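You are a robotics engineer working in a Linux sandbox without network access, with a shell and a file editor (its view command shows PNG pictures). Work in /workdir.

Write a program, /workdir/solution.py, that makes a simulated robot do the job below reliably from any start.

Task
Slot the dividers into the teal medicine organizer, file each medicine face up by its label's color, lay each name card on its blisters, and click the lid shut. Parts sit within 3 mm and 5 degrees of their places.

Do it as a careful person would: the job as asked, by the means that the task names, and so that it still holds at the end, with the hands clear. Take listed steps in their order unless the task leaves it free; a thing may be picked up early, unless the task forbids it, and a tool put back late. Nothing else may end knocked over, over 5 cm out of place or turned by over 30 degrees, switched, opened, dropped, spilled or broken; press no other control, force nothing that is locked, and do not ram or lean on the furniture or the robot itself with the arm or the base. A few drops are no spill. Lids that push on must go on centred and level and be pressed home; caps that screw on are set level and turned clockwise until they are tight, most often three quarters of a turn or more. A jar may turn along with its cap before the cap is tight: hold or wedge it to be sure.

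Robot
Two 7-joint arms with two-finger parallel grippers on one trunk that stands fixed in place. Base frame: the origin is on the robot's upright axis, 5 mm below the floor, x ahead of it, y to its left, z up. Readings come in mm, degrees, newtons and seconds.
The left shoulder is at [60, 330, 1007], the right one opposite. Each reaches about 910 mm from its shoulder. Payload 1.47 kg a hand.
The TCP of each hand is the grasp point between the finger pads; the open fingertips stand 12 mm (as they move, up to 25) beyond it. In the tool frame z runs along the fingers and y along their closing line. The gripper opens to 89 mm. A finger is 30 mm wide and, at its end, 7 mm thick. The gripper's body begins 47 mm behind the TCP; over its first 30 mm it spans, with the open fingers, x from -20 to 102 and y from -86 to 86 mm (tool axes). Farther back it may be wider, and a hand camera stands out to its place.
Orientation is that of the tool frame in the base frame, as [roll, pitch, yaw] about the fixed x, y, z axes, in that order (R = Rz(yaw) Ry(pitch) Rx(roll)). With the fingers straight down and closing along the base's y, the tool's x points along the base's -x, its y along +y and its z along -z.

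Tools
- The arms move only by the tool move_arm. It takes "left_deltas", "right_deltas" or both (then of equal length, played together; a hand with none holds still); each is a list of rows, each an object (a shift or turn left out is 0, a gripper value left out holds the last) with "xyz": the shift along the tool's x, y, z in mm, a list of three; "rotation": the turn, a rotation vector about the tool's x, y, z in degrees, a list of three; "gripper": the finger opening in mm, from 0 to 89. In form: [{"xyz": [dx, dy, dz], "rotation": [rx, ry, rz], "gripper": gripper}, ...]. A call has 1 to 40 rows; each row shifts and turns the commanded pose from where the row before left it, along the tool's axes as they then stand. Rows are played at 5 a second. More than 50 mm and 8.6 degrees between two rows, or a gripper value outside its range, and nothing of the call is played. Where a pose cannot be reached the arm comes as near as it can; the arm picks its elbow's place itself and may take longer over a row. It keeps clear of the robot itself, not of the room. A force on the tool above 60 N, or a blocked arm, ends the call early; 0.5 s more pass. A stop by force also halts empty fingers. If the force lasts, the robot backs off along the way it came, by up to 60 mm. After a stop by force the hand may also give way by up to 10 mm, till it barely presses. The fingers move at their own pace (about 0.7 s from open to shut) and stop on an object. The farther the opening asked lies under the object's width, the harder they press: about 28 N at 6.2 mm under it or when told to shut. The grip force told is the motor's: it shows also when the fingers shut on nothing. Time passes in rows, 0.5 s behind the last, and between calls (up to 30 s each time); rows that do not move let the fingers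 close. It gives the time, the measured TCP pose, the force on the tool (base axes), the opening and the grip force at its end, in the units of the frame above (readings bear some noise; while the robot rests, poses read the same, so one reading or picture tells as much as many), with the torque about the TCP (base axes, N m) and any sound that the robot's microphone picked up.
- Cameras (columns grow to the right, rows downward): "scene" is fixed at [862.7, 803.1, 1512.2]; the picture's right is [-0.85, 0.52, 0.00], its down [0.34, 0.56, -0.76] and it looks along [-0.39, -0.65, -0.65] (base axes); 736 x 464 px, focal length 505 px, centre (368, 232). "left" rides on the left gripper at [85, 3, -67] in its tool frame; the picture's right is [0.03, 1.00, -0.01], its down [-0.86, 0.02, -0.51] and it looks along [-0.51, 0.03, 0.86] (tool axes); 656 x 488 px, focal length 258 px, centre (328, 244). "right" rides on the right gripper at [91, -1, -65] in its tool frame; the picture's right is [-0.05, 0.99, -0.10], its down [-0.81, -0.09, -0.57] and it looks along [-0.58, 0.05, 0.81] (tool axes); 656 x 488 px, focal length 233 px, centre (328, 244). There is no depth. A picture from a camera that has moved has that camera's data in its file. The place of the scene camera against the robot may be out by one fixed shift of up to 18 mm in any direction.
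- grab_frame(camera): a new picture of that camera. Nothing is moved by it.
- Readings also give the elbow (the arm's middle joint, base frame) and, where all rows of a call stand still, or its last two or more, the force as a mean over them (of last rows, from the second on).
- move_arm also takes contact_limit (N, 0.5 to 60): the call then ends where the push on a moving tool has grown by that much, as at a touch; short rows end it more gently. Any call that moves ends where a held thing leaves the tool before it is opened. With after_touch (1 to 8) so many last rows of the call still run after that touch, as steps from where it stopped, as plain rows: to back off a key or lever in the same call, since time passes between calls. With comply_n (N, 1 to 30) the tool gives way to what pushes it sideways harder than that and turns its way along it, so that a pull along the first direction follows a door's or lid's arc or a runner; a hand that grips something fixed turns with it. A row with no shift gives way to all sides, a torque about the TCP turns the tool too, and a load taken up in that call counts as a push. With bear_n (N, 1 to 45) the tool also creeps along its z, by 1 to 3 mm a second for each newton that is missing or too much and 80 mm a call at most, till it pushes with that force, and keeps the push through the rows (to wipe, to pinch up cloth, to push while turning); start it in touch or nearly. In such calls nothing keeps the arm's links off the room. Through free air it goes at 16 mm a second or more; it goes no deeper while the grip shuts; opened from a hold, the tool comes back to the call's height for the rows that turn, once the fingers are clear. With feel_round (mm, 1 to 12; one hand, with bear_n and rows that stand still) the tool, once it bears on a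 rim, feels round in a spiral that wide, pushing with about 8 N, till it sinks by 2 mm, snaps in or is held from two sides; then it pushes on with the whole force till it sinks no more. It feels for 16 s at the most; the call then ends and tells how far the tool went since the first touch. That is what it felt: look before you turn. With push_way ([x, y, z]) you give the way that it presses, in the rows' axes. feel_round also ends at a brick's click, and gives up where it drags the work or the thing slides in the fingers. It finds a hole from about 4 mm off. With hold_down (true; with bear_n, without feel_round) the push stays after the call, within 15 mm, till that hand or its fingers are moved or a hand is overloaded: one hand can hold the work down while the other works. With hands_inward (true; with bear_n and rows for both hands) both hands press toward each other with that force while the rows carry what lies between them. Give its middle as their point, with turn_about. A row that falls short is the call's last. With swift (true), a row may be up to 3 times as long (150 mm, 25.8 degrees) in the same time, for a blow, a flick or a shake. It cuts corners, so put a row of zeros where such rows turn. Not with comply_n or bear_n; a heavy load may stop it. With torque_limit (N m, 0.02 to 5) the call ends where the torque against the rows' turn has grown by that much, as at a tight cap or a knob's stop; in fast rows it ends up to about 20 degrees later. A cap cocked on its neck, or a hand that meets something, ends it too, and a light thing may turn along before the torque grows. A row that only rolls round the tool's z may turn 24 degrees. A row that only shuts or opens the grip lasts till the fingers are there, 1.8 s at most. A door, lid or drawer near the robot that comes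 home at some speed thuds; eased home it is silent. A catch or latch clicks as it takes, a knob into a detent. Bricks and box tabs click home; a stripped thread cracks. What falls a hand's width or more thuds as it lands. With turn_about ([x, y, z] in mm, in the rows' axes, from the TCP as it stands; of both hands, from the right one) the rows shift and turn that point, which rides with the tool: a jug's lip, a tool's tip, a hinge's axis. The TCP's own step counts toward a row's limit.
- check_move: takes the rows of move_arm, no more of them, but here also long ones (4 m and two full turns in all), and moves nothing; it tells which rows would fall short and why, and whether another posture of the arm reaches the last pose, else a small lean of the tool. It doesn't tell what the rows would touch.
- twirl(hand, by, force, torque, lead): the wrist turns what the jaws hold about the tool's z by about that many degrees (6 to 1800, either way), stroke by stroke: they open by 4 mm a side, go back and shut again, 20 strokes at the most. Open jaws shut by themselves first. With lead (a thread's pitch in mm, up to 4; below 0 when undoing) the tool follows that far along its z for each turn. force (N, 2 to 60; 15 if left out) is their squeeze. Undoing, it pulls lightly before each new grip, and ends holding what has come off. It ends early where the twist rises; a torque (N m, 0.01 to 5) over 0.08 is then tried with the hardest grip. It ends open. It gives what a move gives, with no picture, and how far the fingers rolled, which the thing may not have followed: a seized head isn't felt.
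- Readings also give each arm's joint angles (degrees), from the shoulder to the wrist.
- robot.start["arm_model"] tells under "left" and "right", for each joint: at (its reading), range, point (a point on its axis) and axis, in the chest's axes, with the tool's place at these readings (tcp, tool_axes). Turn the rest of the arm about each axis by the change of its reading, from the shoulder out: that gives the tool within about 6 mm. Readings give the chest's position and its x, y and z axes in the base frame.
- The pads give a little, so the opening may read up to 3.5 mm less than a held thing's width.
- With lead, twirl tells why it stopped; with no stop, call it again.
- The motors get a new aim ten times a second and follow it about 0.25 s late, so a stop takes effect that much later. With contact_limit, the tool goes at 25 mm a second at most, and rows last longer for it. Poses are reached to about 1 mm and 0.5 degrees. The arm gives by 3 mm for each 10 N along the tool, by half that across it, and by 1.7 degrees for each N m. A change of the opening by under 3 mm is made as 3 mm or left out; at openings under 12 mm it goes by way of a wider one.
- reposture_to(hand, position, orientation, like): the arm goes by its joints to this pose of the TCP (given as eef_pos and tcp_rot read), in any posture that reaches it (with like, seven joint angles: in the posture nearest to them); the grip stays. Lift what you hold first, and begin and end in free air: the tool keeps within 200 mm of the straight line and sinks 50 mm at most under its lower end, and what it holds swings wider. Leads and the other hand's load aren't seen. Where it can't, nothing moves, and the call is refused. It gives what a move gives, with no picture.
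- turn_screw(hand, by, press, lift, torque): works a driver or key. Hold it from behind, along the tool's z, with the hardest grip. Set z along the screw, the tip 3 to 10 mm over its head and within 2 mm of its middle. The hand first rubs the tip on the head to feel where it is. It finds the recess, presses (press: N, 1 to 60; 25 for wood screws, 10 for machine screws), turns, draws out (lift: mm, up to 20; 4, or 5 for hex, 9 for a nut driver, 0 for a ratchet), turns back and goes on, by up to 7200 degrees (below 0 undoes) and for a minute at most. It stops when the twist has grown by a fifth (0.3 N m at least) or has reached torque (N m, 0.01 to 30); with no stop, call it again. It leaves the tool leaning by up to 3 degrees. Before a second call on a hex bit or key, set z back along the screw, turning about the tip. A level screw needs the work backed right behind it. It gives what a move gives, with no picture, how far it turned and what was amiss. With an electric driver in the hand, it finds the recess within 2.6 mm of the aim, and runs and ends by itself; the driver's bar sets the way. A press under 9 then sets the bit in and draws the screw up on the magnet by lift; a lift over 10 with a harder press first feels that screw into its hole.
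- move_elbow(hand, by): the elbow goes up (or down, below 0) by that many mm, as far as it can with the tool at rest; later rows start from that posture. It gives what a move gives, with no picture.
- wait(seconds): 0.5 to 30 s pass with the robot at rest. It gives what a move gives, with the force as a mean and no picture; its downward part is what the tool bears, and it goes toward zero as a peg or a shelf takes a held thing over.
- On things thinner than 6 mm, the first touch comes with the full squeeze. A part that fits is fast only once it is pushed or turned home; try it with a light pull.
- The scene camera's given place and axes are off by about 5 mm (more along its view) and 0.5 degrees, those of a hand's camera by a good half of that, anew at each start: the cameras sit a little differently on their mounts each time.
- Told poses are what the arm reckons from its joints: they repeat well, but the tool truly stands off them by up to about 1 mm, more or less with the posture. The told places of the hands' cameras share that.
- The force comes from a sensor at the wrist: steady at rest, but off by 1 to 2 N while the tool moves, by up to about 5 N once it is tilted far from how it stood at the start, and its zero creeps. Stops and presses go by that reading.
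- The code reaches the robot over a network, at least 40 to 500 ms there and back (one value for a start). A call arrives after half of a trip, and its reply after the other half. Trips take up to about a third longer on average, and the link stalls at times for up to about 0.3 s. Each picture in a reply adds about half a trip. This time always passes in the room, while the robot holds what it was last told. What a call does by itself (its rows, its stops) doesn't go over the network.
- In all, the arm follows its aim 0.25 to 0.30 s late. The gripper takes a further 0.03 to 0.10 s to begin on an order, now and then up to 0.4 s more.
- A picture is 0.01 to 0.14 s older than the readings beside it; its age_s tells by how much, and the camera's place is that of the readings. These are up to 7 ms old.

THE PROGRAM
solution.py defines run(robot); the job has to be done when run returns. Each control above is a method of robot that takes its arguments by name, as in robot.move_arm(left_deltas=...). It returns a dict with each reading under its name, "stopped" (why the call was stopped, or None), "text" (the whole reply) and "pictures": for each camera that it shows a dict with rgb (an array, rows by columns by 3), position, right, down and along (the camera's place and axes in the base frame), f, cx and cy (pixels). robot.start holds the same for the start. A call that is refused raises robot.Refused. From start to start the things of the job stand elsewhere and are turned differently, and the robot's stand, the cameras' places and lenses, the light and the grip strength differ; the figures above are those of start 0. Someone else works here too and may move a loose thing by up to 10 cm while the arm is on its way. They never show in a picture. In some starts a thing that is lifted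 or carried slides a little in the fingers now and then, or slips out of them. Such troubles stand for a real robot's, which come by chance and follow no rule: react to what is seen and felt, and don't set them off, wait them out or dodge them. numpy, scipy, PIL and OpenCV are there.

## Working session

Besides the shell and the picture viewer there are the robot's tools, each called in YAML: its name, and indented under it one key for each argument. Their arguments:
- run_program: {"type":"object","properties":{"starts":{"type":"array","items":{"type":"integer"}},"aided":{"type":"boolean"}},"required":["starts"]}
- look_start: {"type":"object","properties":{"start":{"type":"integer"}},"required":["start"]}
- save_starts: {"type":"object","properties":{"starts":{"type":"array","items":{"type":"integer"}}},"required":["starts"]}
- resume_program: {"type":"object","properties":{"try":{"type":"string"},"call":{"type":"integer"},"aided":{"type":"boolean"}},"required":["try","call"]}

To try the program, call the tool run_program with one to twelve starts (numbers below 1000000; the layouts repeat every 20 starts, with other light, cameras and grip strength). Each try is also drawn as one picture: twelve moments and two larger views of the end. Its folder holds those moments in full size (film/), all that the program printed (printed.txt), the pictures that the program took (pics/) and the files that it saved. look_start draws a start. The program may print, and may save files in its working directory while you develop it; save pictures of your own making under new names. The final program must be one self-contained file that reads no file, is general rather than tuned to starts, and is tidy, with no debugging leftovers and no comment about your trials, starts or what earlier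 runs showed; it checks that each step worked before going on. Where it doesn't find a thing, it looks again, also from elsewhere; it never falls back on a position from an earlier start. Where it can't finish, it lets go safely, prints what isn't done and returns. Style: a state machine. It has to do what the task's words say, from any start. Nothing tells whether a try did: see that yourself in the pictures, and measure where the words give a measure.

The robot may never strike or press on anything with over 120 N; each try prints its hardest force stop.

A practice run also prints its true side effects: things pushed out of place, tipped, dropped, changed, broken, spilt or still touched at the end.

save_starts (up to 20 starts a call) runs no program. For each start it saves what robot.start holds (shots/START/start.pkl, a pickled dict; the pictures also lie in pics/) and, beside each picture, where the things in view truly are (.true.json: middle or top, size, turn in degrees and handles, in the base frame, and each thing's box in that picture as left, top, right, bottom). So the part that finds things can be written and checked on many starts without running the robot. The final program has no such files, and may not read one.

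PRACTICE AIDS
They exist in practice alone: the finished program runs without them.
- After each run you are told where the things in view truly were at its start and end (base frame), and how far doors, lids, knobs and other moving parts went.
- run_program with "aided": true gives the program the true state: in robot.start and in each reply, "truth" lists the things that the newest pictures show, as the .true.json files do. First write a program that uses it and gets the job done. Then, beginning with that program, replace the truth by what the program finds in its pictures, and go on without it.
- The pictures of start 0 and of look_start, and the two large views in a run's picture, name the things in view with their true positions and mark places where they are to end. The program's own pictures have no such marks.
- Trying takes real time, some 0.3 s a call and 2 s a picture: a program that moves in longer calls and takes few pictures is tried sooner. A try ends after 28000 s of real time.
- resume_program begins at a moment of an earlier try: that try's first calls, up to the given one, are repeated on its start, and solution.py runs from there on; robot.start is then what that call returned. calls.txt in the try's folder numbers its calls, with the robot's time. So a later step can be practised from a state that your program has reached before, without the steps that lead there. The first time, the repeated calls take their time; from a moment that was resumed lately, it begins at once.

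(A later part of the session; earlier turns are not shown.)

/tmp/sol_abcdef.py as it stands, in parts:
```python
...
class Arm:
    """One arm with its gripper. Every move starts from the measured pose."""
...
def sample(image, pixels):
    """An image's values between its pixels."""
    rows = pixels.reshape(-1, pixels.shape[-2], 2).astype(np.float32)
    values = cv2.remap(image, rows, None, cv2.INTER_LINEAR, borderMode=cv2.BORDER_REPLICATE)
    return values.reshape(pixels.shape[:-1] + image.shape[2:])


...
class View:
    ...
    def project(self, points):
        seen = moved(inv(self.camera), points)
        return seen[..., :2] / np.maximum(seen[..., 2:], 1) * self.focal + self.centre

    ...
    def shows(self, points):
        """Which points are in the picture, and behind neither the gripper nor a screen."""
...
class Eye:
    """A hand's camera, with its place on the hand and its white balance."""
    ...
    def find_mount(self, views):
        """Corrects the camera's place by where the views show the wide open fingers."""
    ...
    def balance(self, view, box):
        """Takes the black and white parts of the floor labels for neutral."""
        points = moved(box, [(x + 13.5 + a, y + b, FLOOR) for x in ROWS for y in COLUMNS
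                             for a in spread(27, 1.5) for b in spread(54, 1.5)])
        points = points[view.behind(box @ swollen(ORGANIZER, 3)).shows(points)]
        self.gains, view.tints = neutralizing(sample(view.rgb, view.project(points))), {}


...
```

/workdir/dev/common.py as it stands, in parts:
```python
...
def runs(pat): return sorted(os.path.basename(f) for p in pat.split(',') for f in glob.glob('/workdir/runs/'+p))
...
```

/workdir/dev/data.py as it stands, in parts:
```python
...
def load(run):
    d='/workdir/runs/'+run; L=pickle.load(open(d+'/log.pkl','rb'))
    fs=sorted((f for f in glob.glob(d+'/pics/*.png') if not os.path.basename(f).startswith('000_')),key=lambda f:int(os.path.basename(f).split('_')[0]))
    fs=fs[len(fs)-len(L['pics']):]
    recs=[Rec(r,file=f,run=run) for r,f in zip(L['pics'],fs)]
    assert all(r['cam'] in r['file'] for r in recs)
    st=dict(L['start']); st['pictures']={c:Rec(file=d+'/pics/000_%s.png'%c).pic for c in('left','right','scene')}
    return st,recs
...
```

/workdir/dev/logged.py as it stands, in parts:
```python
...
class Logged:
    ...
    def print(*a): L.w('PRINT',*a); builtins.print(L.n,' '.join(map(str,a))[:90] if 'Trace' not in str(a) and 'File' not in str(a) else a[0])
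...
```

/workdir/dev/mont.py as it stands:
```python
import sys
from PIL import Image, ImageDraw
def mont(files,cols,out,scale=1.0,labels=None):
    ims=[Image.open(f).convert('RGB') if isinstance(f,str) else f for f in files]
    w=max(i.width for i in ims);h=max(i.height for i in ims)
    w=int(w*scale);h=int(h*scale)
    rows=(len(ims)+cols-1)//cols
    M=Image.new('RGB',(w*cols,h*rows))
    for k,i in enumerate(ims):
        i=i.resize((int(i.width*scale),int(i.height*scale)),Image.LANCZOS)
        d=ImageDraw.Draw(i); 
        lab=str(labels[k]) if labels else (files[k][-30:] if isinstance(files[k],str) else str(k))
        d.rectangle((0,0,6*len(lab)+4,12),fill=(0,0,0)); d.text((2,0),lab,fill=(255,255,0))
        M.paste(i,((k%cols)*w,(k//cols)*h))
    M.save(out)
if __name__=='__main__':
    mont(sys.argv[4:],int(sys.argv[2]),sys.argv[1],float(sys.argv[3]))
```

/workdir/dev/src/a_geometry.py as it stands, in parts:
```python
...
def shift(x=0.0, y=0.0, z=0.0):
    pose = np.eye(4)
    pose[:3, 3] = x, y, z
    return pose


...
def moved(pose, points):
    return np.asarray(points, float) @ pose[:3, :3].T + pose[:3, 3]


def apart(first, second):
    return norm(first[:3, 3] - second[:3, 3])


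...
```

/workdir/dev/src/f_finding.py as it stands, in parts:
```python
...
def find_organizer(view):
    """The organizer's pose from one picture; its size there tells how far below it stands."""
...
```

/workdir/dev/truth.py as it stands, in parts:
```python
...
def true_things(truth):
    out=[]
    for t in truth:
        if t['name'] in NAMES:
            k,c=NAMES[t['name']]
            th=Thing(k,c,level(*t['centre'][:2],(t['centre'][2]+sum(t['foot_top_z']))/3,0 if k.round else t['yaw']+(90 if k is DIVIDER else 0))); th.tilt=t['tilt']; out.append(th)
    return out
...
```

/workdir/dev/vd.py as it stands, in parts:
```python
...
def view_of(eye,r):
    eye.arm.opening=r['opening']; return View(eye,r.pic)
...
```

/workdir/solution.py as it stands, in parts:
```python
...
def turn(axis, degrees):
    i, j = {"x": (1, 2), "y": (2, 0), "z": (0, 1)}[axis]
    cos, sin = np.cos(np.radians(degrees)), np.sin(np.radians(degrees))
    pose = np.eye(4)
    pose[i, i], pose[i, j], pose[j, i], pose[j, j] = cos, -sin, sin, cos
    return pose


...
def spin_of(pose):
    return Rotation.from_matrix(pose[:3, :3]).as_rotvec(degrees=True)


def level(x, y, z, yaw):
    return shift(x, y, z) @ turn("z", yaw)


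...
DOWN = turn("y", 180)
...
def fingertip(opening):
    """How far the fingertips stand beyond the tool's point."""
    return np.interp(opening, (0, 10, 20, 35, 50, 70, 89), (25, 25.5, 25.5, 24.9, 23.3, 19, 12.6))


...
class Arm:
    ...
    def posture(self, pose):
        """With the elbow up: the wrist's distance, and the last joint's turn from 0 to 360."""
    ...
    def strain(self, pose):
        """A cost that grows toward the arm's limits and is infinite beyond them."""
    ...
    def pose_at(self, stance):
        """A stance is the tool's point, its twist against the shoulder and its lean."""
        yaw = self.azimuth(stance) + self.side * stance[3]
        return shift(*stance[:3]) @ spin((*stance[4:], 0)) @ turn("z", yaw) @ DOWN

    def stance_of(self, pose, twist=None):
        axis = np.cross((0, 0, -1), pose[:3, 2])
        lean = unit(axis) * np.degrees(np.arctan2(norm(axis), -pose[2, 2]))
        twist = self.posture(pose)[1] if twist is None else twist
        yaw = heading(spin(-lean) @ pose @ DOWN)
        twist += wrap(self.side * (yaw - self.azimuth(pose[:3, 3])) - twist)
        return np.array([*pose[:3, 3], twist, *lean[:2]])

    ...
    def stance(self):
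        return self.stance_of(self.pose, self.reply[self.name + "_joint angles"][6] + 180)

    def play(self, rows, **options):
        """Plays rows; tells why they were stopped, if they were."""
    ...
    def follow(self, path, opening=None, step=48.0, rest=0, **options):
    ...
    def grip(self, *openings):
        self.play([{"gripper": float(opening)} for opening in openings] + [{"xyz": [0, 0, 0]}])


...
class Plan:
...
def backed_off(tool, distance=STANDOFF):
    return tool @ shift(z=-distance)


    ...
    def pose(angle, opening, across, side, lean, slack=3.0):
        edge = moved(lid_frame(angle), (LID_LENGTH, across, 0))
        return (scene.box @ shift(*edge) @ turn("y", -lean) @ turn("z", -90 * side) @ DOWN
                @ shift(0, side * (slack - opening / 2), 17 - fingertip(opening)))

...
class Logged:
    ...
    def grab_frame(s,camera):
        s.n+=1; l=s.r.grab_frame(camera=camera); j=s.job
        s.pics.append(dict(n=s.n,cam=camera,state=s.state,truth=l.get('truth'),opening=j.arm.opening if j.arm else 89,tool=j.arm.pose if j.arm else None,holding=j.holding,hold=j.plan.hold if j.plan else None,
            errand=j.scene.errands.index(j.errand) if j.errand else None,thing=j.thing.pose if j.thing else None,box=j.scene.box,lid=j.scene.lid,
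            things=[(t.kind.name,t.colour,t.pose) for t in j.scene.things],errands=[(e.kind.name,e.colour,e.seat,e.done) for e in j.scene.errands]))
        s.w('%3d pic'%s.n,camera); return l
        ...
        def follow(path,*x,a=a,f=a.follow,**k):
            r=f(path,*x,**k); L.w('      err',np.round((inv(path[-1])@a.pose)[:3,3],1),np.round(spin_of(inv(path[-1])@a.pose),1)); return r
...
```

```bash
cd /workdir && cat dev/vd.py dev/data.py dev/common.py dev/lg.py dev/ed.py dev/build.py dev/t_survey.py; ls runs; ls runs/009_start111 | head -20
```

```text
from common import *
class FakeEye:
    def __init__(s,st,name):
        s.arm=Arm(types.SimpleNamespace(start=st),name); s.told_mount=inv(s.arm.pose)@camera_pose(st['pictures'][name]); s.mount=s.told_mount.copy(); s.gains=np.ones(3)
def view_of(eye,r):
    eye.arm.opening=r['opening']; return View(eye,r.pic)
def draw(view,model,pose,S=2,im=None,col=(255,0,0),reach=None):
    if im is None: im=cv2.resize(view.rgb.astype(np.uint8),None,fx=S,fy=S,interpolation=cv2.INTER_CUBIC)
    def dot(p,c): cv2.circle(im,tuple(np.round(((p+.5)*S-.5)*16).astype(int).tolist()),14,c,-1,cv2.LINE_AA,4)
    for patch,o in (model.outlines(view,pose) if model else []):
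        for p in view.project(moved(pose,o[0])): dot(p,col)
    if reach:
        e=find_edges(view,model,pose,reach)
        for p,w in zip(e.pixels,e.weights):
            if w>.3: dot(p,(0,255,0))
    return im
def crop(im,view,point,w,h,S):
    u,v=((view.project(point)+.5)*S).astype(int); return Image.fromarray(im).crop((u-w//2,v-h//2,u+w//2,v+h//2))
KINDS={k.name:k for k in (DIVIDER,CARTON,TUB,POT,BUNDLE,CARD)}
LABELS={c:(ROWS[r],COLUMNS[k]) for c,(r,k) in TRUE_CELLS.items()}
def scene_of(r,B):
    return Scene(box=B,lid=r['lid'],labels=LABELS,errands=[Errand(KINDS[k],c,seat,0,done) for k,c,seat,done in r['errands']])
def held_screen(r):
    return [r['tool']@inv(r['hold'])@swollen(KINDS[r['errands'][r['errand']][0]].block,2)] if r['holding'] else []
def eyes_of(run,st):
    MO=pickle.load(open('/workdir/tmp/mounts2.pkl','rb')); E={}
    for name in('left','right'): e=E[name]=FakeEye(st,name); e.mount,e.gains,_=MO[run,name]
    return E
def target(r):
    k,c=r['errands'][r['errand']][:2]; k=KINDS[k]; T=[t for t in true_things(r['truth']) if t.kind is k and t.colour==c]
    ref=r['thing'] if r['state']=='approach' else r['tool'] if r['holding'] else r['box']@r['errands'][r['errand']][2]
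    return min(T,key=lambda t:apart(t.pose,ref)) if T else None
import pickle,glob,json,os,numpy as np
from PIL import Image
from mont import mont
class Rec(dict):
    @property
    def pic(s):
        p=json.load(open(s['file'][:-4]+'.json')); p={k:np.array(v) if isinstance(v,list) else v for k,v in p.items()}
        p['rgb']=np.array(Image.open(s['file']).convert('RGB')); return p
def load(run):
    d='/workdir/runs/'+run; L=pickle.load(open(d+'/log.pkl','rb'))
    fs=sorted((f for f in glob.glob(d+'/pics/*.png') if not os.path.basename(f).startswith('000_')),key=lambda f:int(os.path.basename(f).split('_')[0]))
    fs=fs[len(fs)-len(L['pics']):]
    recs=[Rec(r,file=f,run=run) for r,f in zip(L['pics'],fs)]
    assert all(r['cam'] in r['file'] for r in recs)
    st=dict(L['start']); st['pictures']={c:Rec(file=d+'/pics/000_%s.png'%c).pic for c in('left','right','scene')}
    return st,recs
if __name__=='__main__':
    import sys
    ims=[];lab=[]
    for a in sys.argv[3:]:
        if '_' in a: R={r['n']:r for r in load(a)[1]}; nm=a
        else:
            n=min(k for k in R if k>=int(a)); ims.append(R[n]['file']); lab.append('%s %d %s'%(nm,n,R[n]['state']))
    mont(ims,int(sys.argv[1]),'/workdir/tmp/m.png',float(sys.argv[2]),lab)
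import sys,re,glob,os,pickle,json,time,types; sys.path.insert(0,'/workdir/dev')
import build,data
from PIL import Image
from mont import mont
sol=build.module(os.environ.get('PARTS','abcdefgh')); globals().update({k:v for k,v in sol.__dict__.items() if k[0]!='_'}); exec(open('/workdir/dev/truth.py').read())
def runs(pat): return sorted(os.path.basename(f) for p in pat.split(',') for f in glob.glob('/workdir/runs/'+p))
np.set_printoptions(precision=2,suppress=True,linewidth=200)
import sys,re
t=open('/workdir/runs/%s/log.txt'%sys.argv[1]).read()
t=re.sub(r'\n\s+err ',' e',t); t=re.sub(r' +',' ',t).replace('[ ','[').replace(' ]',']').replace('-0.0','0').replace('-0. ','0 ').replace('180.0','180').replace('the force on the tool changed by as much as was asked','force')
a,b=int(sys.argv[2]),int(sys.argv[3]); n=0
for l in t.split('\n'):
    m=re.match(r' ?(\d+) ',l)
    if m: n=int(m[1])
    if a<=n<=b and (len(sys.argv)<5 or re.search(sys.argv[4],l)): print(l.strip()[:210])
def sub(p,*pairs):
    s=open(p).read()
    for a,b in zip(pairs[::2],pairs[1::2]):
        assert a in s,(p,a)
        s=s.replace(a,b)
    open(p,'w').write(s)
def between(p,a,b,new):
    s=open(p).read(); i=s.index(a); j=s.index(b,i+1) if b else len(s)
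    open(p,'w').write(s[:i]+new+s[j:])
import sys,glob
def source(parts):
    return ''.join(open(f).read() for f in sorted(glob.glob('/workdir/dev/src/*.py')) if f.split('/')[-1][0] in parts)
def module(parts='abcdefgh'):
    import types
    m=types.ModuleType('sol'); sys.modules['sol']=m
    s=source(parts); open('/tmp/sol_%s.py'%parts,'w').write(s)
    exec(compile(s,'/tmp/sol_%s.py'%parts,'exec'),m.__dict__); return m
if __name__=='__main__':
    s=source(sys.argv[1]).rstrip()+'\n'
    for f in sys.argv[2:]: s+='\n\n'+open(f).read()
    compile(s,'s','exec'); open('/workdir/solution.py','w').write(s); print(s.count('\n'),'lines')
import os; os.environ['PARTS']='abcdef'
import sys; sys.path.insert(0,'/workdir/dev')
from vd import *
ims=[]; lab=[]
for run in runs(sys.argv[1] if sys.argv[1:] else '007*,008*'):
    st,recs=data.load(run); E=eyes_of(run,st); R=[r for r in recs if r['state']=='survey']; B=true_box(R[0]['truth']); sc=Scene(box=B)
    V=[view_of(E[r['cam']],r).behind(B@ORGANIZER) for r in R]; T=sum((true_things(r['truth']) for r in R),[]); t0=time.time()
    assert all(read_labels(V[i],find_organizer(V[i]).pose)==LABELS for i in(0,3))
    for kind,colour in {(t.kind,t.colour) for t in T}:
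        n=0
        for t in find_things(V,kind,colour,sc):
            u=min((u for u in T if (u.kind,u.colour)==(kind,colour)),key=lambda u:apart(u.pose,t.pose)); d=apart(u.pose,t.pose); a=0 if kind.round else abs(wrap(heading(inv(u.pose)@t.pose),180))
            n+=d<15
            if d>3.5 or a>4:
                v=min(V,key=lambda v:apart(v.camera,t.pose)+1e3*(not v.shows(t.pose[None,:3,3])[0]))
                ims.append(crop(draw(v,thing_model(kind,colour),t.pose,reach=2.5),v,t.pose[:3,3],240,240,2)); lab.append('%s %s %.1f after %d'%(run[9:],kind.name[:6],d,n))
        if n!=(4 if kind is DIVIDER else 1): print(run,kind.name,colour,n)
    print(lid_angle(V,B),end=' ')
print(time.time()-t0,lab)
if ims: mont(ims[:32],8,'/workdir/tmp/m.png',1,lab)
002_start0
004_start9
005_start19
005_start4
006_start19
006_start8
007_start0
007_start2
007_start9
008_start101
008_start103
008_start104
008_start105
008_start106
008_start107
008_start108
008_start110
008_start112
008_start115
008_start117
008_start119
009_start111
009_start113
009_start114
009_start116
009_start118
009_start120
calls.txt
film
film.png
log.pkl
log.txt
pics
printed.txt
solution.py
```

View /workdir/start0/pics/000_scene.png

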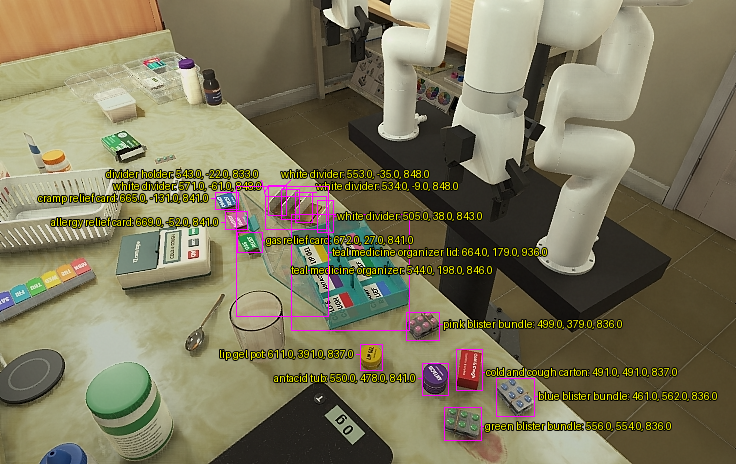

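```bash
cd /workdir && cat > /tmp/t1.py <<'E'
import sys; sys.path.insert(0,'/workdir/dev')
from vd import *
for run in runs('009*'):
    st,recs=data.load(run)
    r=next(r for r in recs if r['state']=='approach')
    T=sum((true_things(q['truth']) for q in recs[:6]),[])
    out=[]
    for k,c,p in r['things']:
        u=min((u for u in T if (u.kind.name,u.colour)==(k,c)),key=lambda u:apart(u.pose,p)); out.append('%s %s %.1f'%(c,k[:4],apart(u.pose,p)))
    print(run,out)
    r=recs[-3]; print('   last',[(k,c) for k,c,p in r['things']])
E
python3 /tmp/t1.py; cat runs/009_start111/printed.txt | cut -c1-100 | uniq -f1 | head -30
```

```text
009_start111 ['white divi 1.4', 'white divi 1.5', 'white divi 1.2', 'white divi 1.5', 'red cart 2.9', 'purple tub 5.5', 'yellow pot 1.9', 'blue blis 1.4', 'green blis 3.4', 'pink blis 1.8', 'blue name 3.3', 'green name 2.0', 'pink name 2.1']
   last [('name card', 'green'), ('name card', 'pink')]
009_start113 ['white divi 0.9', 'white divi 0.3', 'white divi 1.0', 'white divi 209.9', 'red cart 0.7', 'purple tub 0.8', 'yellow pot 1.3', 'blue blis 1.5', 'green blis 0.7', 'pink blis 0.6', 'blue name 0.7', 'green name 0.9', 'pink name 0.9']
   last [('name card', 'blue'), ('name card', 'green'), ('name card', 'pink')]
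009_start114 ['white divi 1.0', 'white divi 1.4', 'white divi 14.7', 'red cart 1.0', 'purple tub 0.9', 'yellow pot 1.2', 'blue blis 0.8', 'green blis 1.6', 'pink blis 0.7', 'blue name 0.7', 'green name 0.3', 'pink name 0.6']
   last [('name card', 'blue'), ('name card', 'green')]
009_start116 ['white divi 0.4', 'white divi 0.4', 'white divi 0.8', 'white divi 266.0', 'red cart 0.3', 'purple tub 0.6', 'yellow pot 0.8', 'blue blis 0.7', 'green blis 0.4', 'pink blis 0.5', 'blue name 1.4', 'green name 0.8', 'pink name 0.9']
   last [('name card', 'green'), ('name card', 'pink')]
009_start118 ['white divi 0.7', 'white divi 0.7', 'white divi 0.7', 'white divi 0.8', 'red cart 1.3', 'purple tub 5.5', 'yellow pot 0.7', 'blue blis 5.4', 'green blis 1.2', 'pink blis 1.4', 'blue name 1.6', 'green name 1.6', 'pink name 1.1']
   last [('name card', 'blue'), ('name card', 'green'), ('name card', 'pink')]
009_start120 ['white divi 1.3', 'white divi 1.0', 'white divi 1.0', 'white divi 204.3', 'red cart 1.3', 'purple tub 1.7', 'yellow pot 1.2', 'blue blis 2.7', 'green blis 2.2', 'pink blis 1.2', 'blue name 1.9', 'green name 1.8', 'pink name 2.0']
   last [('name card', 'green'), ('name card', 'pink')]
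90 check: the yellow pot is off its place
186 choose: no blue name card is seen where a hand can take it
251 choose: no green name card is seen where a hand can take it
316 choose: no pink name card is seen where a hand can take it
399 Not done: blue name card, green name card, pink name card
```

```bash
cd /workdir && for r in runs/00[789]*; do if grep -q "left the tool" $r/log.txt; then echo $r; grep -n -E "^-- approach|left the tool" $r/log.txt | grep -B1 -n "left the tool" | cut -c1-90; fi; done; ls runs/009_start114/film
```

```text
runs/007_start0
3-77:-- approach white divider cost 7 lean 0
4:89:PRINT grasp: stopped in row 4 (left hand): the held thing left the tool; the commande
runs/008_start103
1-24:-- approach white divider cost 7 lean 0
2:37: 21  43.1 l n25 523.0 209.9 922.8 | -179.9 -0.3 -170.1 | F 0.0 -0.5 -0.1 | g  o 0.0 2
3:39:PRINT carry: stopped in row 25 (left hand): the held thing left the tool; the command
4-47:-- approach white divider cost 7 lean 0
5:55: 31  59.9 l n4  438.1 -67.1 923.9 | -179.9 0.0 -2.1 | F 0.2 -0.2 0.3 | g  o 0.0 19.6 
6:57:PRINT grasp: stopped in row 4 (left hand): the held thing left the tool; the commande
runs/009_start114
5-196:-- approach white divider cost 5 lean 0
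6:213:103 182.8 r n28 493.3 -34.7 933.2 | 179.9 0.1 34.0 | F 0.0 0.1 0.1 | g  o 0.0 22.9 e
runs/009_start118
4-125:-- approach white divider cost 4 lean 0
5:137: 66 148.3 r n4  445.4 -259.1 919.7 | 179.9 0.1 5.1 | F -0.2 -0.1 0.4 | g  o 0.0 22.7
6-166:-- approach white divider cost 4 lean 0
7:183: 89 204.4 r n25 464.1 -191.9 917.3 | -179.9 0.0 51.3 | F -0.3 -0.3 0.3 | g  o 0.0 22
00_0s.png
01_25s.png
02_74s.png
03_101s.png
04_145s.png
05_191s.png
06_279s.png
07_349s.png
08_485s.png
09_612s.png
10_800s.png
11_893s.png
```

```bash
cd /workdir && python3 dev/lg.py 009_start120 0 75 | cut -c1-170 | grep -v pic | sed -n 12,60p
```

```text
11 22.9 r n6 512.2 -19.8 1010.3 | 179.9 -0.2 169.3 | F -0.6 0.3 0.6 | g 89.0 o 88.8 0.0 el 1278 j2 14 j3 4 tw 46 e[0.6 -0.6 -0.4] [-0.1 0.2 0.1]
13 25.9 r n11 547.9 -125.4 1010.3 | 179.8 0.2 102.8 | F 0.0 0.1 0.3 | g 89.0 o 88.8 0.1 el 1286 j2 10 j3 -5 tw 99 e[0.1 0.4 -0.4] [-0.2 -0.2 -0.1]
BOX 0.93 608 moved 0.1 E [0. 0.4 -0.9] 0.1
-- approach white divider cost 11 lean -20
15 44.0 r n13 299.7 -539.6 1085.1 | 179.9 -0.1 38.8 | F -0.5 0.0 0.2 | g o 88.8 0.1 el 1269 j2 -37 j3 -28 tw 118 e[-0.1 -0.5 -1.] [-0.1 0.1 0.1]
16 47.6 l n15 416.9 36.1 947.8 | 179.9 -19.9 36.1 | F -0.2 -0.1 0.6 | g 20.0 o 19.9 0.1 el 1301 j2 -2 j3 26 tw 276 e[-0.4 -0.3 -0.4] [-0.1 -0.1 -0.1]
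18 49.0 l n3 483.3 22.7 922.0 | 179.9 -19.8 36.1 | F -0.2 -0.1 0.3 | g 20.0 o 19.9 0.1 el 1285 j2 11 j3 24 tw 277 e[0.1 -0.4 0.6] [-0.1 -0.2 -0.1]
FIT divider 1.00 128 off 209.8 45.1 E [0.8 0.9 -0.9] 0.3
-- grasp
20 52.7 l n13 499.2 32.5 868.9 | -180 -20.0 36.1 | F -0.3 0.0 1.2 | g o 19.6 0.1 el 1273 j2 17 j3 22 tw 280 cont=4 STOP row 13 (left hand): force; the commanded pose now 
PRINT grasp: the hand met something on its way to the white divider
-- let_go
21 54.8 l n7 482.8 20.1 926.8 | -180 -20.0 36.1 | F 0.0 -0.4 0.1 | g 23.6 o 24.0 0.1 el 1285 j2 11 j3 24 tw 277 e[0.5 0.4 0.6] [0. 0. 0.]
-- search
22 59.8 l n22 548.9 227.9 974.7 | 179.8 0.1 -111.6 | F -0.3 -0.6 -0.3 | g 89.0 o 88.8 0.0 el 1294 j2 6 j3 18 tw 82 e[0.2 0.3 -0.6] [-0.2 -0.1 -0.2]
BOX 0.96 531 moved 0.8 E [0.2 -0.1 -0.4] 0.1
24 62.3 l n8 546.6 400.4 995.4 | 180 0.0 -62.1 | F -0.4 0.0 0.2 | g 89.0 o 88.8 0.1 el 1297 j2 3 j3 6 tw 110 e[-0.1 -0.7 -0.8] [0 0. 0.3]
26 64.7 l n8 670.0 420.8 1024.3 | -180 0.2 -111.3 | F 0.0 -0.4 -0.3 | g 89.0 o 88.8 0.1 el 1235 j2 30 j3 10 tw 63 e[0.4 0.6 0.3] [0 -0.2 -0.2]
28 68.3 l n10 301.5 540.7 1085.0 | 180 -0.2 -78.6 | F -0.2 -0.1 0.2 | g o 88.8 0.0 el 1286 j2 -30 j3 -3 tw 62 e[-0.3 -1.5 -0.4] [0 0.2 0.]
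29 73.9 r n24 530.4 159.6 974.5 | 175.1 0.8 146.0 | F -0.4 0.1 0.4 | g 89.0 o 88.8 0.0 el 1195 j2 41 j3 0 tw 80 e[1. 0.4 -0.4] [0. 0.1 0.]
BOX 0.92 598 moved 0.9 E [0.2 0.2 -1.2] 0.2
31 76.4 r n7 484.5 4.8 993.3 | 180 0.2 108.3 | F -0.1 0.0 0.6 | g 89.0 o 88.8 0.0 el 1281 j2 13 j3 -6 tw 109 e[-0.3 0. 0.5] [0 -0.2 -0.]
33 78.6 r n7 597.0 -52.8 1023.4 | 180 -0.1 147.4 | F -0.2 0.3 0.1 | g 89.0 o 88.8 0.0 el 1245 j2 27 j3 -4 tw 59 e[-0.1 0.2 0.4] [0. 0.1 -0.1]
-- approach white divider cost 11 lean -20
35 94.3 r n15 299.2 -539.7 1083.0 | 179.7 -0.2 78.6 | F -0.1 0.6 0.5 | g o 88.8 0.1 el 1269 j2 -37 j3 -28 tw 78 e[0. -0.9 0.8] [-0.3 0.2 0.2]
36 98.3 l n13 531.0 120.3 946.2 | 180 -20.1 -143.6 | F 0.1 -0.3 -0.4 | g 20.0 o 19.6 0.0 el 1265 j2 20 j3 23 tw 53 e[0.6 1.1 1.4] [0.1 0.1 -0.2]
38 99.7 l n3 525.2 53.6 922.3 | -180 -20.0 -144.0 | F -0.4 -0.5 -0.5 | g 20.0 o 19.6 0.1 el 1252 j2 25 j3 25 tw 60 e[0.2 0.7 0.] [-0.1 0. 0.2]
FIT divider 1.00 128 off 209.3 45.1 E [0.5 0.6 -1.2] 0.3
-- grasp
40 103.4 l n13 510.8 41.3 868.7 | -179.9 -20.0 -143.9 | F -0.2 0.3 0.3 | g o 19.2 0.1 el 1245 j2 27 j3 26 tw 60 cont=4 STOP row 13 (left hand): force; the commanded pose 
PRINT grasp: the hand met something on its way to the white divider
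-- let_go
41 106.2 l n7 528.8 52.4 926.7 | -180 -20.0 -143.4 | F 0.1 -0.4 -0.9 | g 23.2 o 23.2 0.2 el 1251 j2 26 j3 26 tw 61 e[0. -1.7 0.3] [0.1 0 -0.5]
-- search
42 108.9 l n10 522.1 181.7 973.6 | -179.9 -0.1 -87.9 | F -0.3 -0.3 -0.3 | g 89.0 o 88.3 0.0 el 1297 j2 3 j3 16 tw 110 e[-0.3 -0.2 0.2] [0.1 0.1 0.]
BOX 0.97 558 moved 0.8 E [0.2 -0.2 -0.5] 0.1
44 111.4 l n8 478.8 359.6 1016.2 | -180 0.0 -136.0 | F -0.1 -0.4 -0.2 | g 89.0 o 88.3 0.0 el 1305 j2 -11 j3 1 tw 40 e[0.3 -0.1 -1.7] [0. 0. 0.1]
46 114.0 l n8 607.6 592.9 1055.3 | 179.7 0.2 -94.6 | F 0.0 -0.2 -0.1 | g 89.0 o 88.3 0.1 el 1238 j2 29 j3 -10 tw 58 e[-0.1 -1.1 -0.8] [-0.3 -0.2 0.3]
48 116.7 l n9 300.0 538.8 1083.0 | -179.9 0.0 -78.5 | F -0.3 -0.3 0.5 | g o 88.3 0.0 el 1282 j2 -32 j3 -13 tw 68 e[1.3 0.4 1.5] [0.1 0 -0.3]
49 121.3 r n19 509.8 201.6 971.6 | 170.8 -3.4 119.9 | F -0.4 0.3 0.5 | g 89.0 o 88.8 0.0 el 1197 j2 40 j3 10 tw 114 e[1.3 -0.8 0.6] [0.2 0 0.]
BOX 0.92 588 moved 0.4 E [0.2 -0.1 -0.8] 0.2
51 124.4 r n11 433.6 63.4 1013.5 | -180 0.2 -173.5 | F -0.4 0.1 0.2 | g 89.0 o 88.8 0.0 el 1281 j2 14 j3 22 tw 44 e[-0.8 -0.1 0.7] [0. -0.2 0.]
53 126.8 r n8 484.5 -198.1 1053.6 | -179.9 0.1 137.4 | F 0.2 0.0 0.3 | g 89.0 o 88.8 0.2 el 1304 j2 -7 j3 7 tw 59 e[-1.2 0.2 0.6] [0.1 -0.1 -0.]
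-- approach white divider cost 12 lean -20
55 142.2 r n10 300.4 -540.1 1083.6 | 180 0.0 78.9 | F -0.1 -0.1 -0.1 | g o 88.8 0.1 el 1280 j2 -33 j3 -18 tw 71 e[-0.1 0.3 0.6] [0 0. -0.1]
56 147.3 l n22 444.6 -10.5 952.9 | -179.8 -20.2 35.8 | F 0.1 0.1 0.7 | g 20.0 o 19.9 0.1 el 1189 j2 -52 j3 88 tw 234 e[-1.1 -0.4 -0.7] [0.2 0.2 0.]
58 148.7 l n3 512.1 -24.0 927.9 | 179.6 -19.9 36.0 | F 0.1 -0.1 0.4 | g 20.0 o 19.9 0.1 el 1174 j2 -54 j3 98 tw 233 e[0.6 0.1 -0.1] [-0.3 -0.1 -0.1]
FIT divider 1.00 128 off 244.8 44.7 E [0.4 0.3 -0.8] -0.1
-- grasp
```

```bash
cd /workdir && python3 dev/data.py 2 1 009_start120 17 19 009_start114 108 009_start118 97
```

```text
(no output)
```

View /workdir/tmp/m.png

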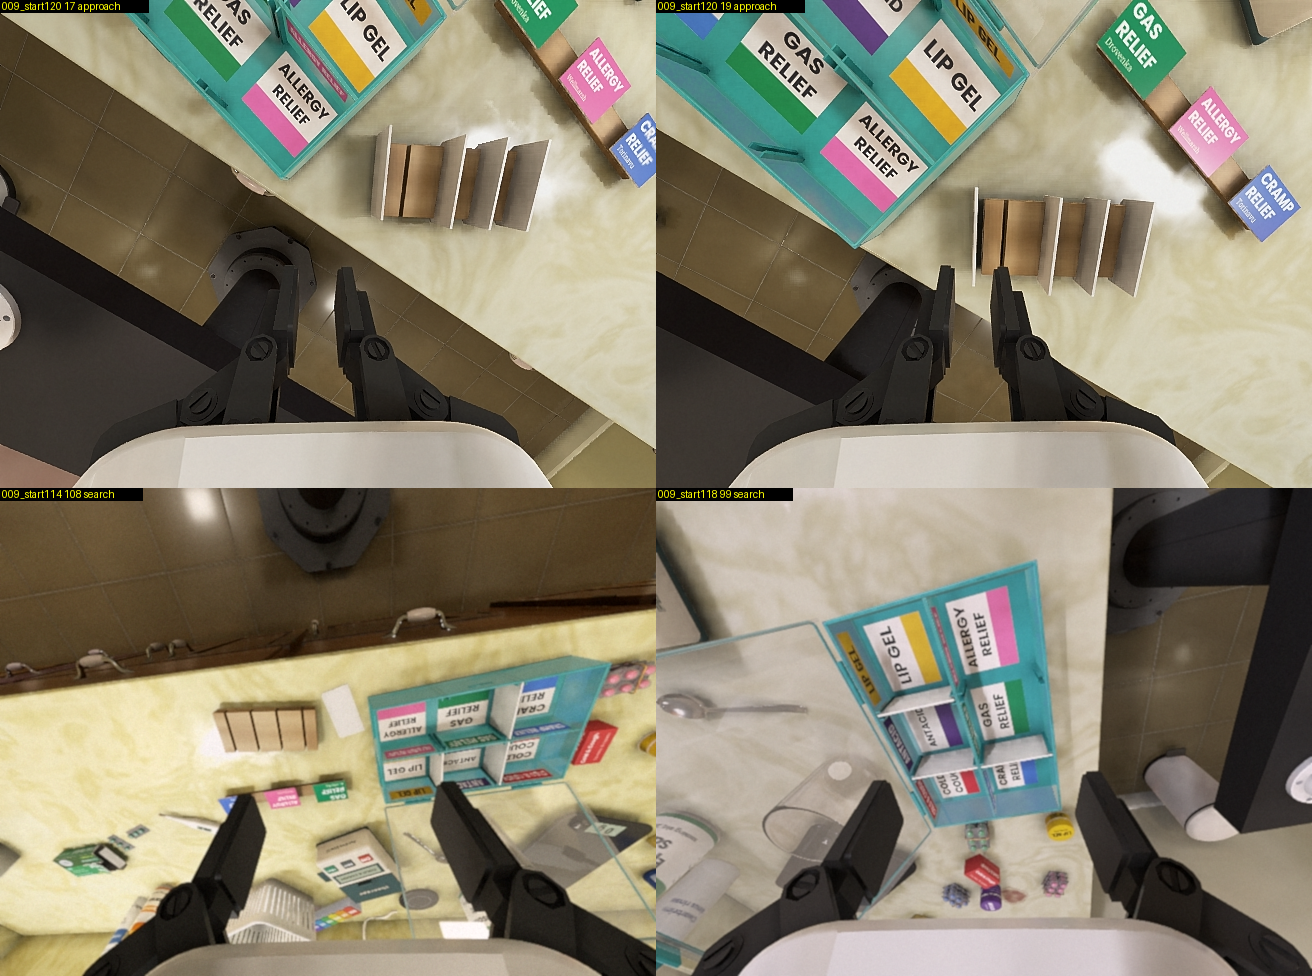

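```bash
cd /workdir
sed -n 100,108p runs/009_start114/calls.txt | cut -c1-150; python3 - <<'E'
import sys; sys.path.insert(0,'/workdir/dev')
from vd import *
st,recs=data.load('009_start114')
r=[r for r in recs if r['n']==108][0]
for t in r['truth']:
    if 'divider' in t['name'] or 'card' in t['name'] or t['name'].endswith('organizer'): print({k:v for k,v in t.items() if k not in('box','handles')})
print(st['chest position'],st['arm_model']['left'])
st,recs=data.load('009_start118')
for r in recs:
    if 95<r['n']<112: print([(t['centre'],t['yaw'],t['tilt'],t['foot_top_z']) for t in r['truth'] if t['name']=='white divider' and t['tilt']>5])
E
```

```text
100 178.4 s move_arm
101 179.8 s move_arm
102 181.2 s move_arm
103 182.8 s move_arm
104 184.8 s move_arm
105 188.0 s move_arm
106 188.1 s grab_frame
107 190.8 s move_arm
108 190.9 s grab_frame
{'name': 'teal medicine organizer', 'centre': [525.0, 136.0, 847.0], 'size': [230.0, 151.0, 42.0], 'yaw': -85.0, 'tilt': 0, 'foot_top_z': [826.0, 868.0]}
{'name': 'white divider', 'centre': [480.0, -16.0, 827.0], 'size': [2.0, 69.0, 36.0], 'yaw': -180.0, 'tilt': 90, 'foot_top_z': [826.0, 828.0]}
{'name': 'white divider', 'centre': [559.0, 177.0, 848.0], 'size': [2.0, 69.0, 36.0], 'yaw': 95.0, 'tilt': 0, 'foot_top_z': [830.0, 866.0]}
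{'name': 'white divider', 'centre': [486.0, 171.0, 848.0], 'size': [2.0, 69.0, 36.0], 'yaw': -85.0, 'tilt': 0, 'foot_top_z': [830.0, 866.0]}
{'name': 'white divider', 'centre': [566.0, 102.0, 848.0], 'size': [2.0, 69.0, 36.0], 'yaw': -85.0, 'tilt': 0, 'foot_top_z': [830.0, 866.0]}
{'name': 'cramp relief card', 'centre': [616.0, -202.0, 840.0], 'size': [50.0, 38.0, 2.0], 'yaw': -86.0, 'tilt': 0, 'foot_top_z': [839.0, 841.0]}
{'name': 'gas relief card', 'centre': [605.0, -48.0, 840.0], 'size': [50.0, 38.0, 2.0], 'yaw': -86.0, 'tilt': 0, 'foot_top_z': [839.0, 841.0]}
{'name': 'allergy relief card', 'centre': [610.0, -125.0, 840.0], 'size': [50.0, 38.0, 2.0], 'yaw': -86.0, 'tilt': 0, 'foot_top_z': [839.0, 841.0]}
{'name': 'divider holder', 'centre': [490.0, -117.0, 833.0], 'size': [128.0, 60.0, 15.0], 'yaw': -95.0, 'tilt': 0, 'foot_top_z': [826.0, 841.0]}
{'name': 'card rest', 'centre': [610.0, -125.0, 832.0], 'size': [198.0, 23.0, 14.0], 'yaw': -86.0, 'tilt': 0, 'foot_top_z': [826.0, 839.0]}
[0.2, 0.1, 1007.0] {'at': [58.3, -36.76, -42.89, 121.99, -23.99, 86.95, -157.01], 'range': [[-175.0, 175.0], [-116.0, 118.0], [-175.0, 175.0], [-3.0, 181.0], [-175.0, 175.0], [-95.0, 178.0], [-175.0, 175.0]], 'point': [[60.0, 330.0, 0.0], [60.0, 330.0, 0.0], [-32.1, 479.2, 234.7], [14.5, 471.7, 257.8], [345.1, 365.8, 310.4], [345.1, 365.8, 310.4], [415.1, 336.0, 213.5]], 'axis': [[0.0, 0.0, -1.0], [0.8509, 0.5254, 0.0], [0.3144, -0.5092, -0.8012], [0.3369, 0.8489, -0.4073], [-0.9193, 0.3901, 0.0525], [0.3906, 0.9206, -0.0014], [0.0, 0.0015, 1.0]], 'slides': [False, False, False, False, False, False, False], 'tcp': [415.1, 335.7, 63.7], 'tool_axes': [[-1.0, 0.0, 0.0], [0.0, 1.0, -0.0015], [0.0, -0.0015, -1.0]]}
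[([436.0, -208.0, 827.0], -50.0, 90, [826.0, 828.0])]
[([436.0, -208.0, 827.0], -50.0, 90, [826.0, 828.0])]
[([436.0, -208.0, 827.0], -50.0, 90, [826.0, 828.0])]
[([436.0, -208.0, 827.0], -50.0, 90, [826.0, 828.0])]
[([436.0, -208.0, 827.0], -50.0, 90, [826.0, 828.0])]
[([436.0, -208.0, 827.0], -50.0, 90, [826.0, 828.0])]
[([436.0, -208.0, 827.0], -50.0, 90, [826.0, 828.0])]
```

```bash
cd /workdir && cat >> dev/vd.py <<'E'
def own_eyes(run,st,recs):
    E={}
    for name in('left','right'):
        e=E[name]=Eye(types.SimpleNamespace(start=st),Arm(types.SimpleNamespace(start=st),name))
        V=[view_of(e,r) for r in recs if r['state']=='survey' and r['cam']==name][:3]
        e.find_mount(V); e.balance(V[0],find_organizer(V[0]).pose)
    return E
def topdown(view,pose,half=60,S=3):
    g=np.arange(-half,half,1/S); P=np.stack(np.broadcast_arrays(-g[:,None],-g[None,:],0),-1)
    return Image.fromarray(np.clip(sample(view.rgb,view.project(moved(pose,P)))*view.eye.gains,0,255).astype(np.uint8))
E
cat > /tmp/t1.py <<'E'
import sys; sys.path.insert(0,'/workdir/dev')
from vd import *
ims=[];lab=[]
for run,p,n0 in(('009_start114',(480,-16,828),104),('009_start118',(436,-208,828),90)):
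    st,recs=data.load(run); E=own_eyes(run,st,recs); P=shift(*p)
    V=[(view_of(E[r['cam']],r),r['n']) for r in recs if n0<r['n']<n0+60]
    V=sorted([v for v in V if v[0].shows(np.array([p],float))[0]],key=lambda v:apart(v[0].camera,P))[:3]
    for v,n in V: ims.append(topdown(v,P)); lab.append('%s %d %.0f'%(run,n,apart(v.camera,P)))
mont(ims,3,'/workdir/tmp/m.png',1,lab)
E
python3 /tmp/t1.py
```

```text
(no output)
```

View /workdir/tmp/m.png

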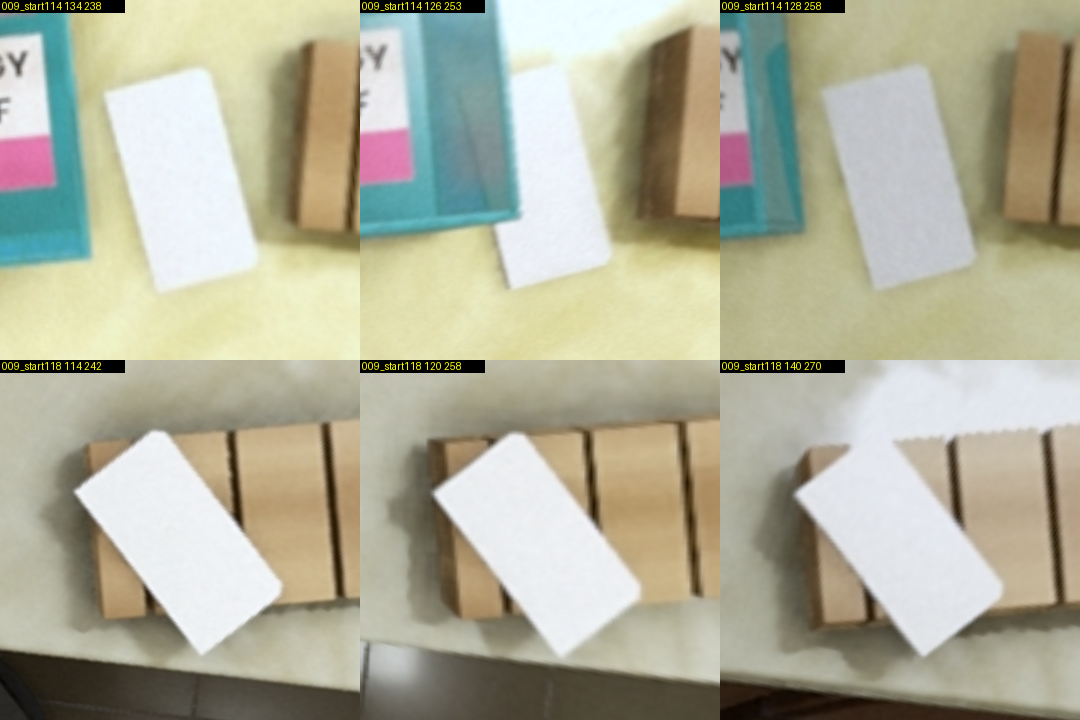

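```bash
cd /workdir && cat > dev/x_pinch.py <<'E'
import types
def run(robot):
    st=dict(robot.start); print([k for k in st if not k.startswith(('left','right'))])
    st['arm_model']={'left':{'point':[[60,330,0]]},'right':{'point':[[60,-330,0]]}}
    rb=types.SimpleNamespace(start=st,move_arm=robot.move_arm)
    L,R=Arm(rb,'left'),Arm(rb,'right')
    def rep(tag,a,want=None,pic=False):
        r=a.reply; s=''
        if pic:
            g=robot.grab_frame(camera=a.name); s=[(t['centre'],t['tilt']) for t in g['truth'] if t['name']=='white divider' and abs(t['centre'][2]-848)>2]
        print(tag,a.name[0],np.round(a.pose[:3,3],1),r[a.name+'_force'],a.opening,a.squeeze,(r['stopped'] or '')[20:60],'' if want is None else 'err %.1f %.1f'%(apart(want,a.pose),norm(spin_of(inv(want)@a.pose))),s)
    def go(a,t,o=None):
        e=a.stance,a.stance_of(t); a.follow([a.pose_at(s) for s in np.linspace(*e,14)[1:]],o,rest=1)
    P=level(480.3,-16.3,827,14.2)@turn('x',-90)
    for w,roll in((36,0),(69,90)):
        holds_=[turn('x',90)@turn('z',roll+f)@DOWN@shift(z=1-fingertip(w)) for f in(0,180)]
        hold=min(holds_,key=lambda h:abs(R.posture(P@h)[1]-150)); t=P@hold
        go(R,backed_off(t),w+8); rep('over',R,backed_off(t))
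        g=fingertip(w)-fingertip(w+8)
        R.follow([backed_off(t,15)],step=8); R.follow([backed_off(t,-3-g)],step=2,contact_limit=3); rep('touch',R,t)
        R.play([{'xyz':[0,0,-g],'gripper':w-2},{'xyz':[0,0,0]},{'xyz':[0,0,0]}]); rep('grip',R,t)
        R.follow([backed_off(t,5),backed_off(t,40)],step=10); rep('lift',R,pic=True)
        if w==36:
            R.follow([t],step=3,contact_limit=3); R.grip(w+6); R.follow([backed_off(t)])
    hb=shift(0,0,18-20+25)@DOWN
    best=np.inf,
    for yaw,tilt,f in itertools.product(range(0,360,15),(-45,),(0,180)):
        Q=level(400,0,1000,yaw)@turn('x',tilt); a,b=Q@hold,Q@turn('z',f)@hb
        c=R.strain(a)+L.strain(b)+L.strain(backed_off(b))-a[1,2]*10
        if c<best[0]: best=c,a,b
    _,a,b=best
    go(R,a); rep('present',R,a,True); print(R.reply['right_joint angles'])
    go(L,backed_off(b),20); rep('B off',L,backed_off(b),True)
    L.follow([b],step=5,contact_limit=4); rep('B at',L,b,True); print(L.reply['left_joint angles'])
    robot.grab_frame(camera='scene')
    L.grip(0); rep('B grip',L,b); R.grip(80); rep('A open',R); R.follow([backed_off(R.pose)],step=10); rep('A off',R); rep('B has',L,pic=True)
    t=L.pose_at(np.array([430,200,980,L.stance[3],0,0])); go(L,t); rep('B up',L,t,True)
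E
cp solution.py tmp/solution_keep.py; python3 dev/build.py abcd dev/x_pinch.py
```

```text
557 lines
```

resume_program:
  try: "009_start114"
  call: 104
  aided: true

```text
start 114: the program ran to its end; ended at 231 s after 28 calls; force stops 0; side effects: mc divider is still touched; picture: runs/010_start114/film.png
truly, at the start (base frame, mm): teal medicine organizer middle [523.0, 134.0, 847.0], turned -84.0 degrees; white divider middle [494.0, -68.0, 849.0], turned 85.0 degrees; white divider middle [491.0, -100.0, 849.0], turned 85.0 degrees; white divider middle [489.0, -132.0, 849.0], turned 85.0 degrees; white divider middle [486.0, -164.0, 849.0], turned 85.0 degrees; cold and cough carton middle [559.0, 299.0, 838.0], turned -177.0 degrees; antacid tub middle [457.0, 379.0, 842.0], turned 27.0 degrees; lip gel pot middle [574.0, 401.0, 838.0], turned 57.0 degrees; blue blister bundle middle [644.0, 499.0, 836.0], turned -65.0 degrees; cramp relief card middle [616.0, -202.0, 840.0], turned -86.0 degrees; green blister bundle middle [447.0, 473.0, 836.0], turned 21.0 degrees; gas relief card middle [605.0, -48.0, 840.0], turned -86.0 degrees; pink blister bundle middle [474.0, 302.0, 836.0], turned 98.0 degrees; allergy relief card middle [610.0, -125.0, 840.0], turned -86.0 degrees; divider holder middle [490.0, -116.0, 833.0], turned -95.0 degrees; teal medicine organizer lid middle [644.0, 146.0, 937.0], turned to 122.0 degrees (shut 0.0, open 122.0)
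truly, at the end (base frame, mm): teal medicine organizer middle [526.0, 141.0, 847.0], turned -85.0 degrees; white divider middle [431.0, 201.0, 957.0], turned 113.0 degrees; white divider middle [559.0, 182.0, 848.0], turned 95.0 degrees; white divider middle [486.0, 175.0, 848.0], turned -85.0 degrees; white divider middle [566.0, 107.0, 848.0], turned -85.0 degrees; cold and cough carton middle [559.0, 299.0, 838.0], turned -177.0 degrees; antacid tub middle [457.0, 379.0, 842.0], turned 27.0 degrees; lip gel pot middle [574.0, 401.0, 838.0], turned 57.0 degrees; blue blister bundle middle [644.0, 499.0, 836.0], turned -65.0 degrees; cramp relief card middle [616.0, -202.0, 840.0], turned -86.0 degrees; green blister bundle middle [447.0, 473.0, 836.0], turned 21.0 degrees; gas relief card middle [605.0, -48.0, 840.0], turned -86.0 degrees; pink blister bundle middle [474.0, 302.0, 836.0], turned 98.0 degrees; allergy relief card middle [610.0, -125.0, 840.0], turned -86.0 degrees; teal medicine organizer lid middle [646.0, 151.0, 937.0], turned to 122.0 degrees (shut 0.0, open 122.0); divider holder middle [490.0, -119.0, 833.0], turned -95.0 degrees
truly, parts that move: teal medicine organizer lid turns from 0 (shut) to 122 (open) degrees: 122 at the start, 122 to 122 on the way, 122 at the end; scale tare button slides from 0 (shut) to 2 (open) mm: -0 at the start, -0 to -0 on the way, -0 at the end; left drawer slides from 0 (shut) to 340 (open) mm: 0 at the start, 0 to 0 on the way, 0 at the end; next name key slides from 0 (shut) to 2 (open) mm: -0 at the start, -0 to -0 on the way, -0 at the end
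['stopped', 'text', 'time_s', 'chest position', 'chest axes', 'truth', 'pictures', 'arm_model']
over r [480.1 -16.6 913.2] [0.1, 0.1, 0.3] 44.0 0.0  err 0.5 0.4 
touch r [480.6  -9.7 879.3] [-0.9, -1.7, 3.7] 45.5 0.0 ght hand): the force on the tool changed err 29.3 2.1 
grip r [480.6  -9.3 879.3] [-0.3, -0.8, 0.5] 34.0 0.0  err 29.4 2.4 
lift r [480.1 -16.3 891.2] [-0.1, 0.3, -0.1] 34.0 0.1   [([480.0, -16.0, 827.0], 90)]
over r [481.  -16.3 906.1] [0.1, 0.2, 0.0] 76.5 0.0  err 1.3 0.1 
touch r [480.7 -16.  843.2] [-0.2, -0.1, 0.9] 76.5 0.3 ight hand): the force on the tool change err 2.1 0.3 
grip r [480.  -16.8 845.7] [0.3, 0.4, 0.8] 69.2 17.5  err 0.8 0.4 
lift r [480.6 -15.9 885.4] [0.0, 0.2, -0.1] 69.2 17.9   [([480.0, -16.0, 866.0], 90)]
present r [ 399.8  -12.9 1013.4] [-1.2, -0.7, 1.7] 69.2 17.6  err 0.6 0.2 [([400.0, 0.0, 1001.0], 45)]
[-0.7, -17.9, 26.6, 136.1, 62.4, 55.8, -99.4]
B off l [ 399.5   60.2 1060.3] [-1.6, -1.0, 1.1] 20.0 0.0  err 0.5 0.3 [([401.0, 0.0, 1001.0], 45)]
B at l [ 399.6   16.3 1016.1] [-1.4, -1.0, 1.2] 20.0 0.0  err 0.4 0.4 [([401.0, 0.0, 1001.0], 45)]
[36.4, -16.7, -7.1, 137.3, 52.7, 48.1, -3.6]
B grip l [ 399.8   15.8 1016.5] [-1.3, -2.3, 1.7] 2.0 24.3  err 0.6 0.3 
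A open r [ 399.7  -13.3 1013.1] [-1.3, -0.8, 1.6] 80.0 0.1   
A off r [ 399.7  -56.1 1057.3] [-0.7, -0.7, 1.6] 80.0 0.0   
B has l [ 399.8   15.8 1016.5] [-1.3, -2.3, 1.7] 2.0 24.3   [([400.0, 0.0, 1000.0], 45)]
B up l [430.1 200.3 979.9] [0.0, 0.0, -0.2] 2.0 24.3  err 0.3 0.2 [([431.0, 201.0, 957.0], 0)]
```

```bash
cd /workdir && ls runs/010_start114/pics; python3 - <<'E'
import sys,glob; sys.path.insert(0,'dev')
from mont import mont
f=sorted(glob.glob('runs/010_start114/pics/*.png'))[-7:]
f=[f[i] for i in(0,1,2,3,4,6)]
mont(f,3,'tmp/m.png',.7,[x[-13:] for x in f])
E
```

```text
135_right.json
135_right.png
146_right.json
146_right.png
148_right.json
148_right.png
150_left.json
150_left.png
152_left.json
152_left.png
153_scene.json
153_scene.png
157_left.json
157_left.png
159_left.json
159_left.png
```

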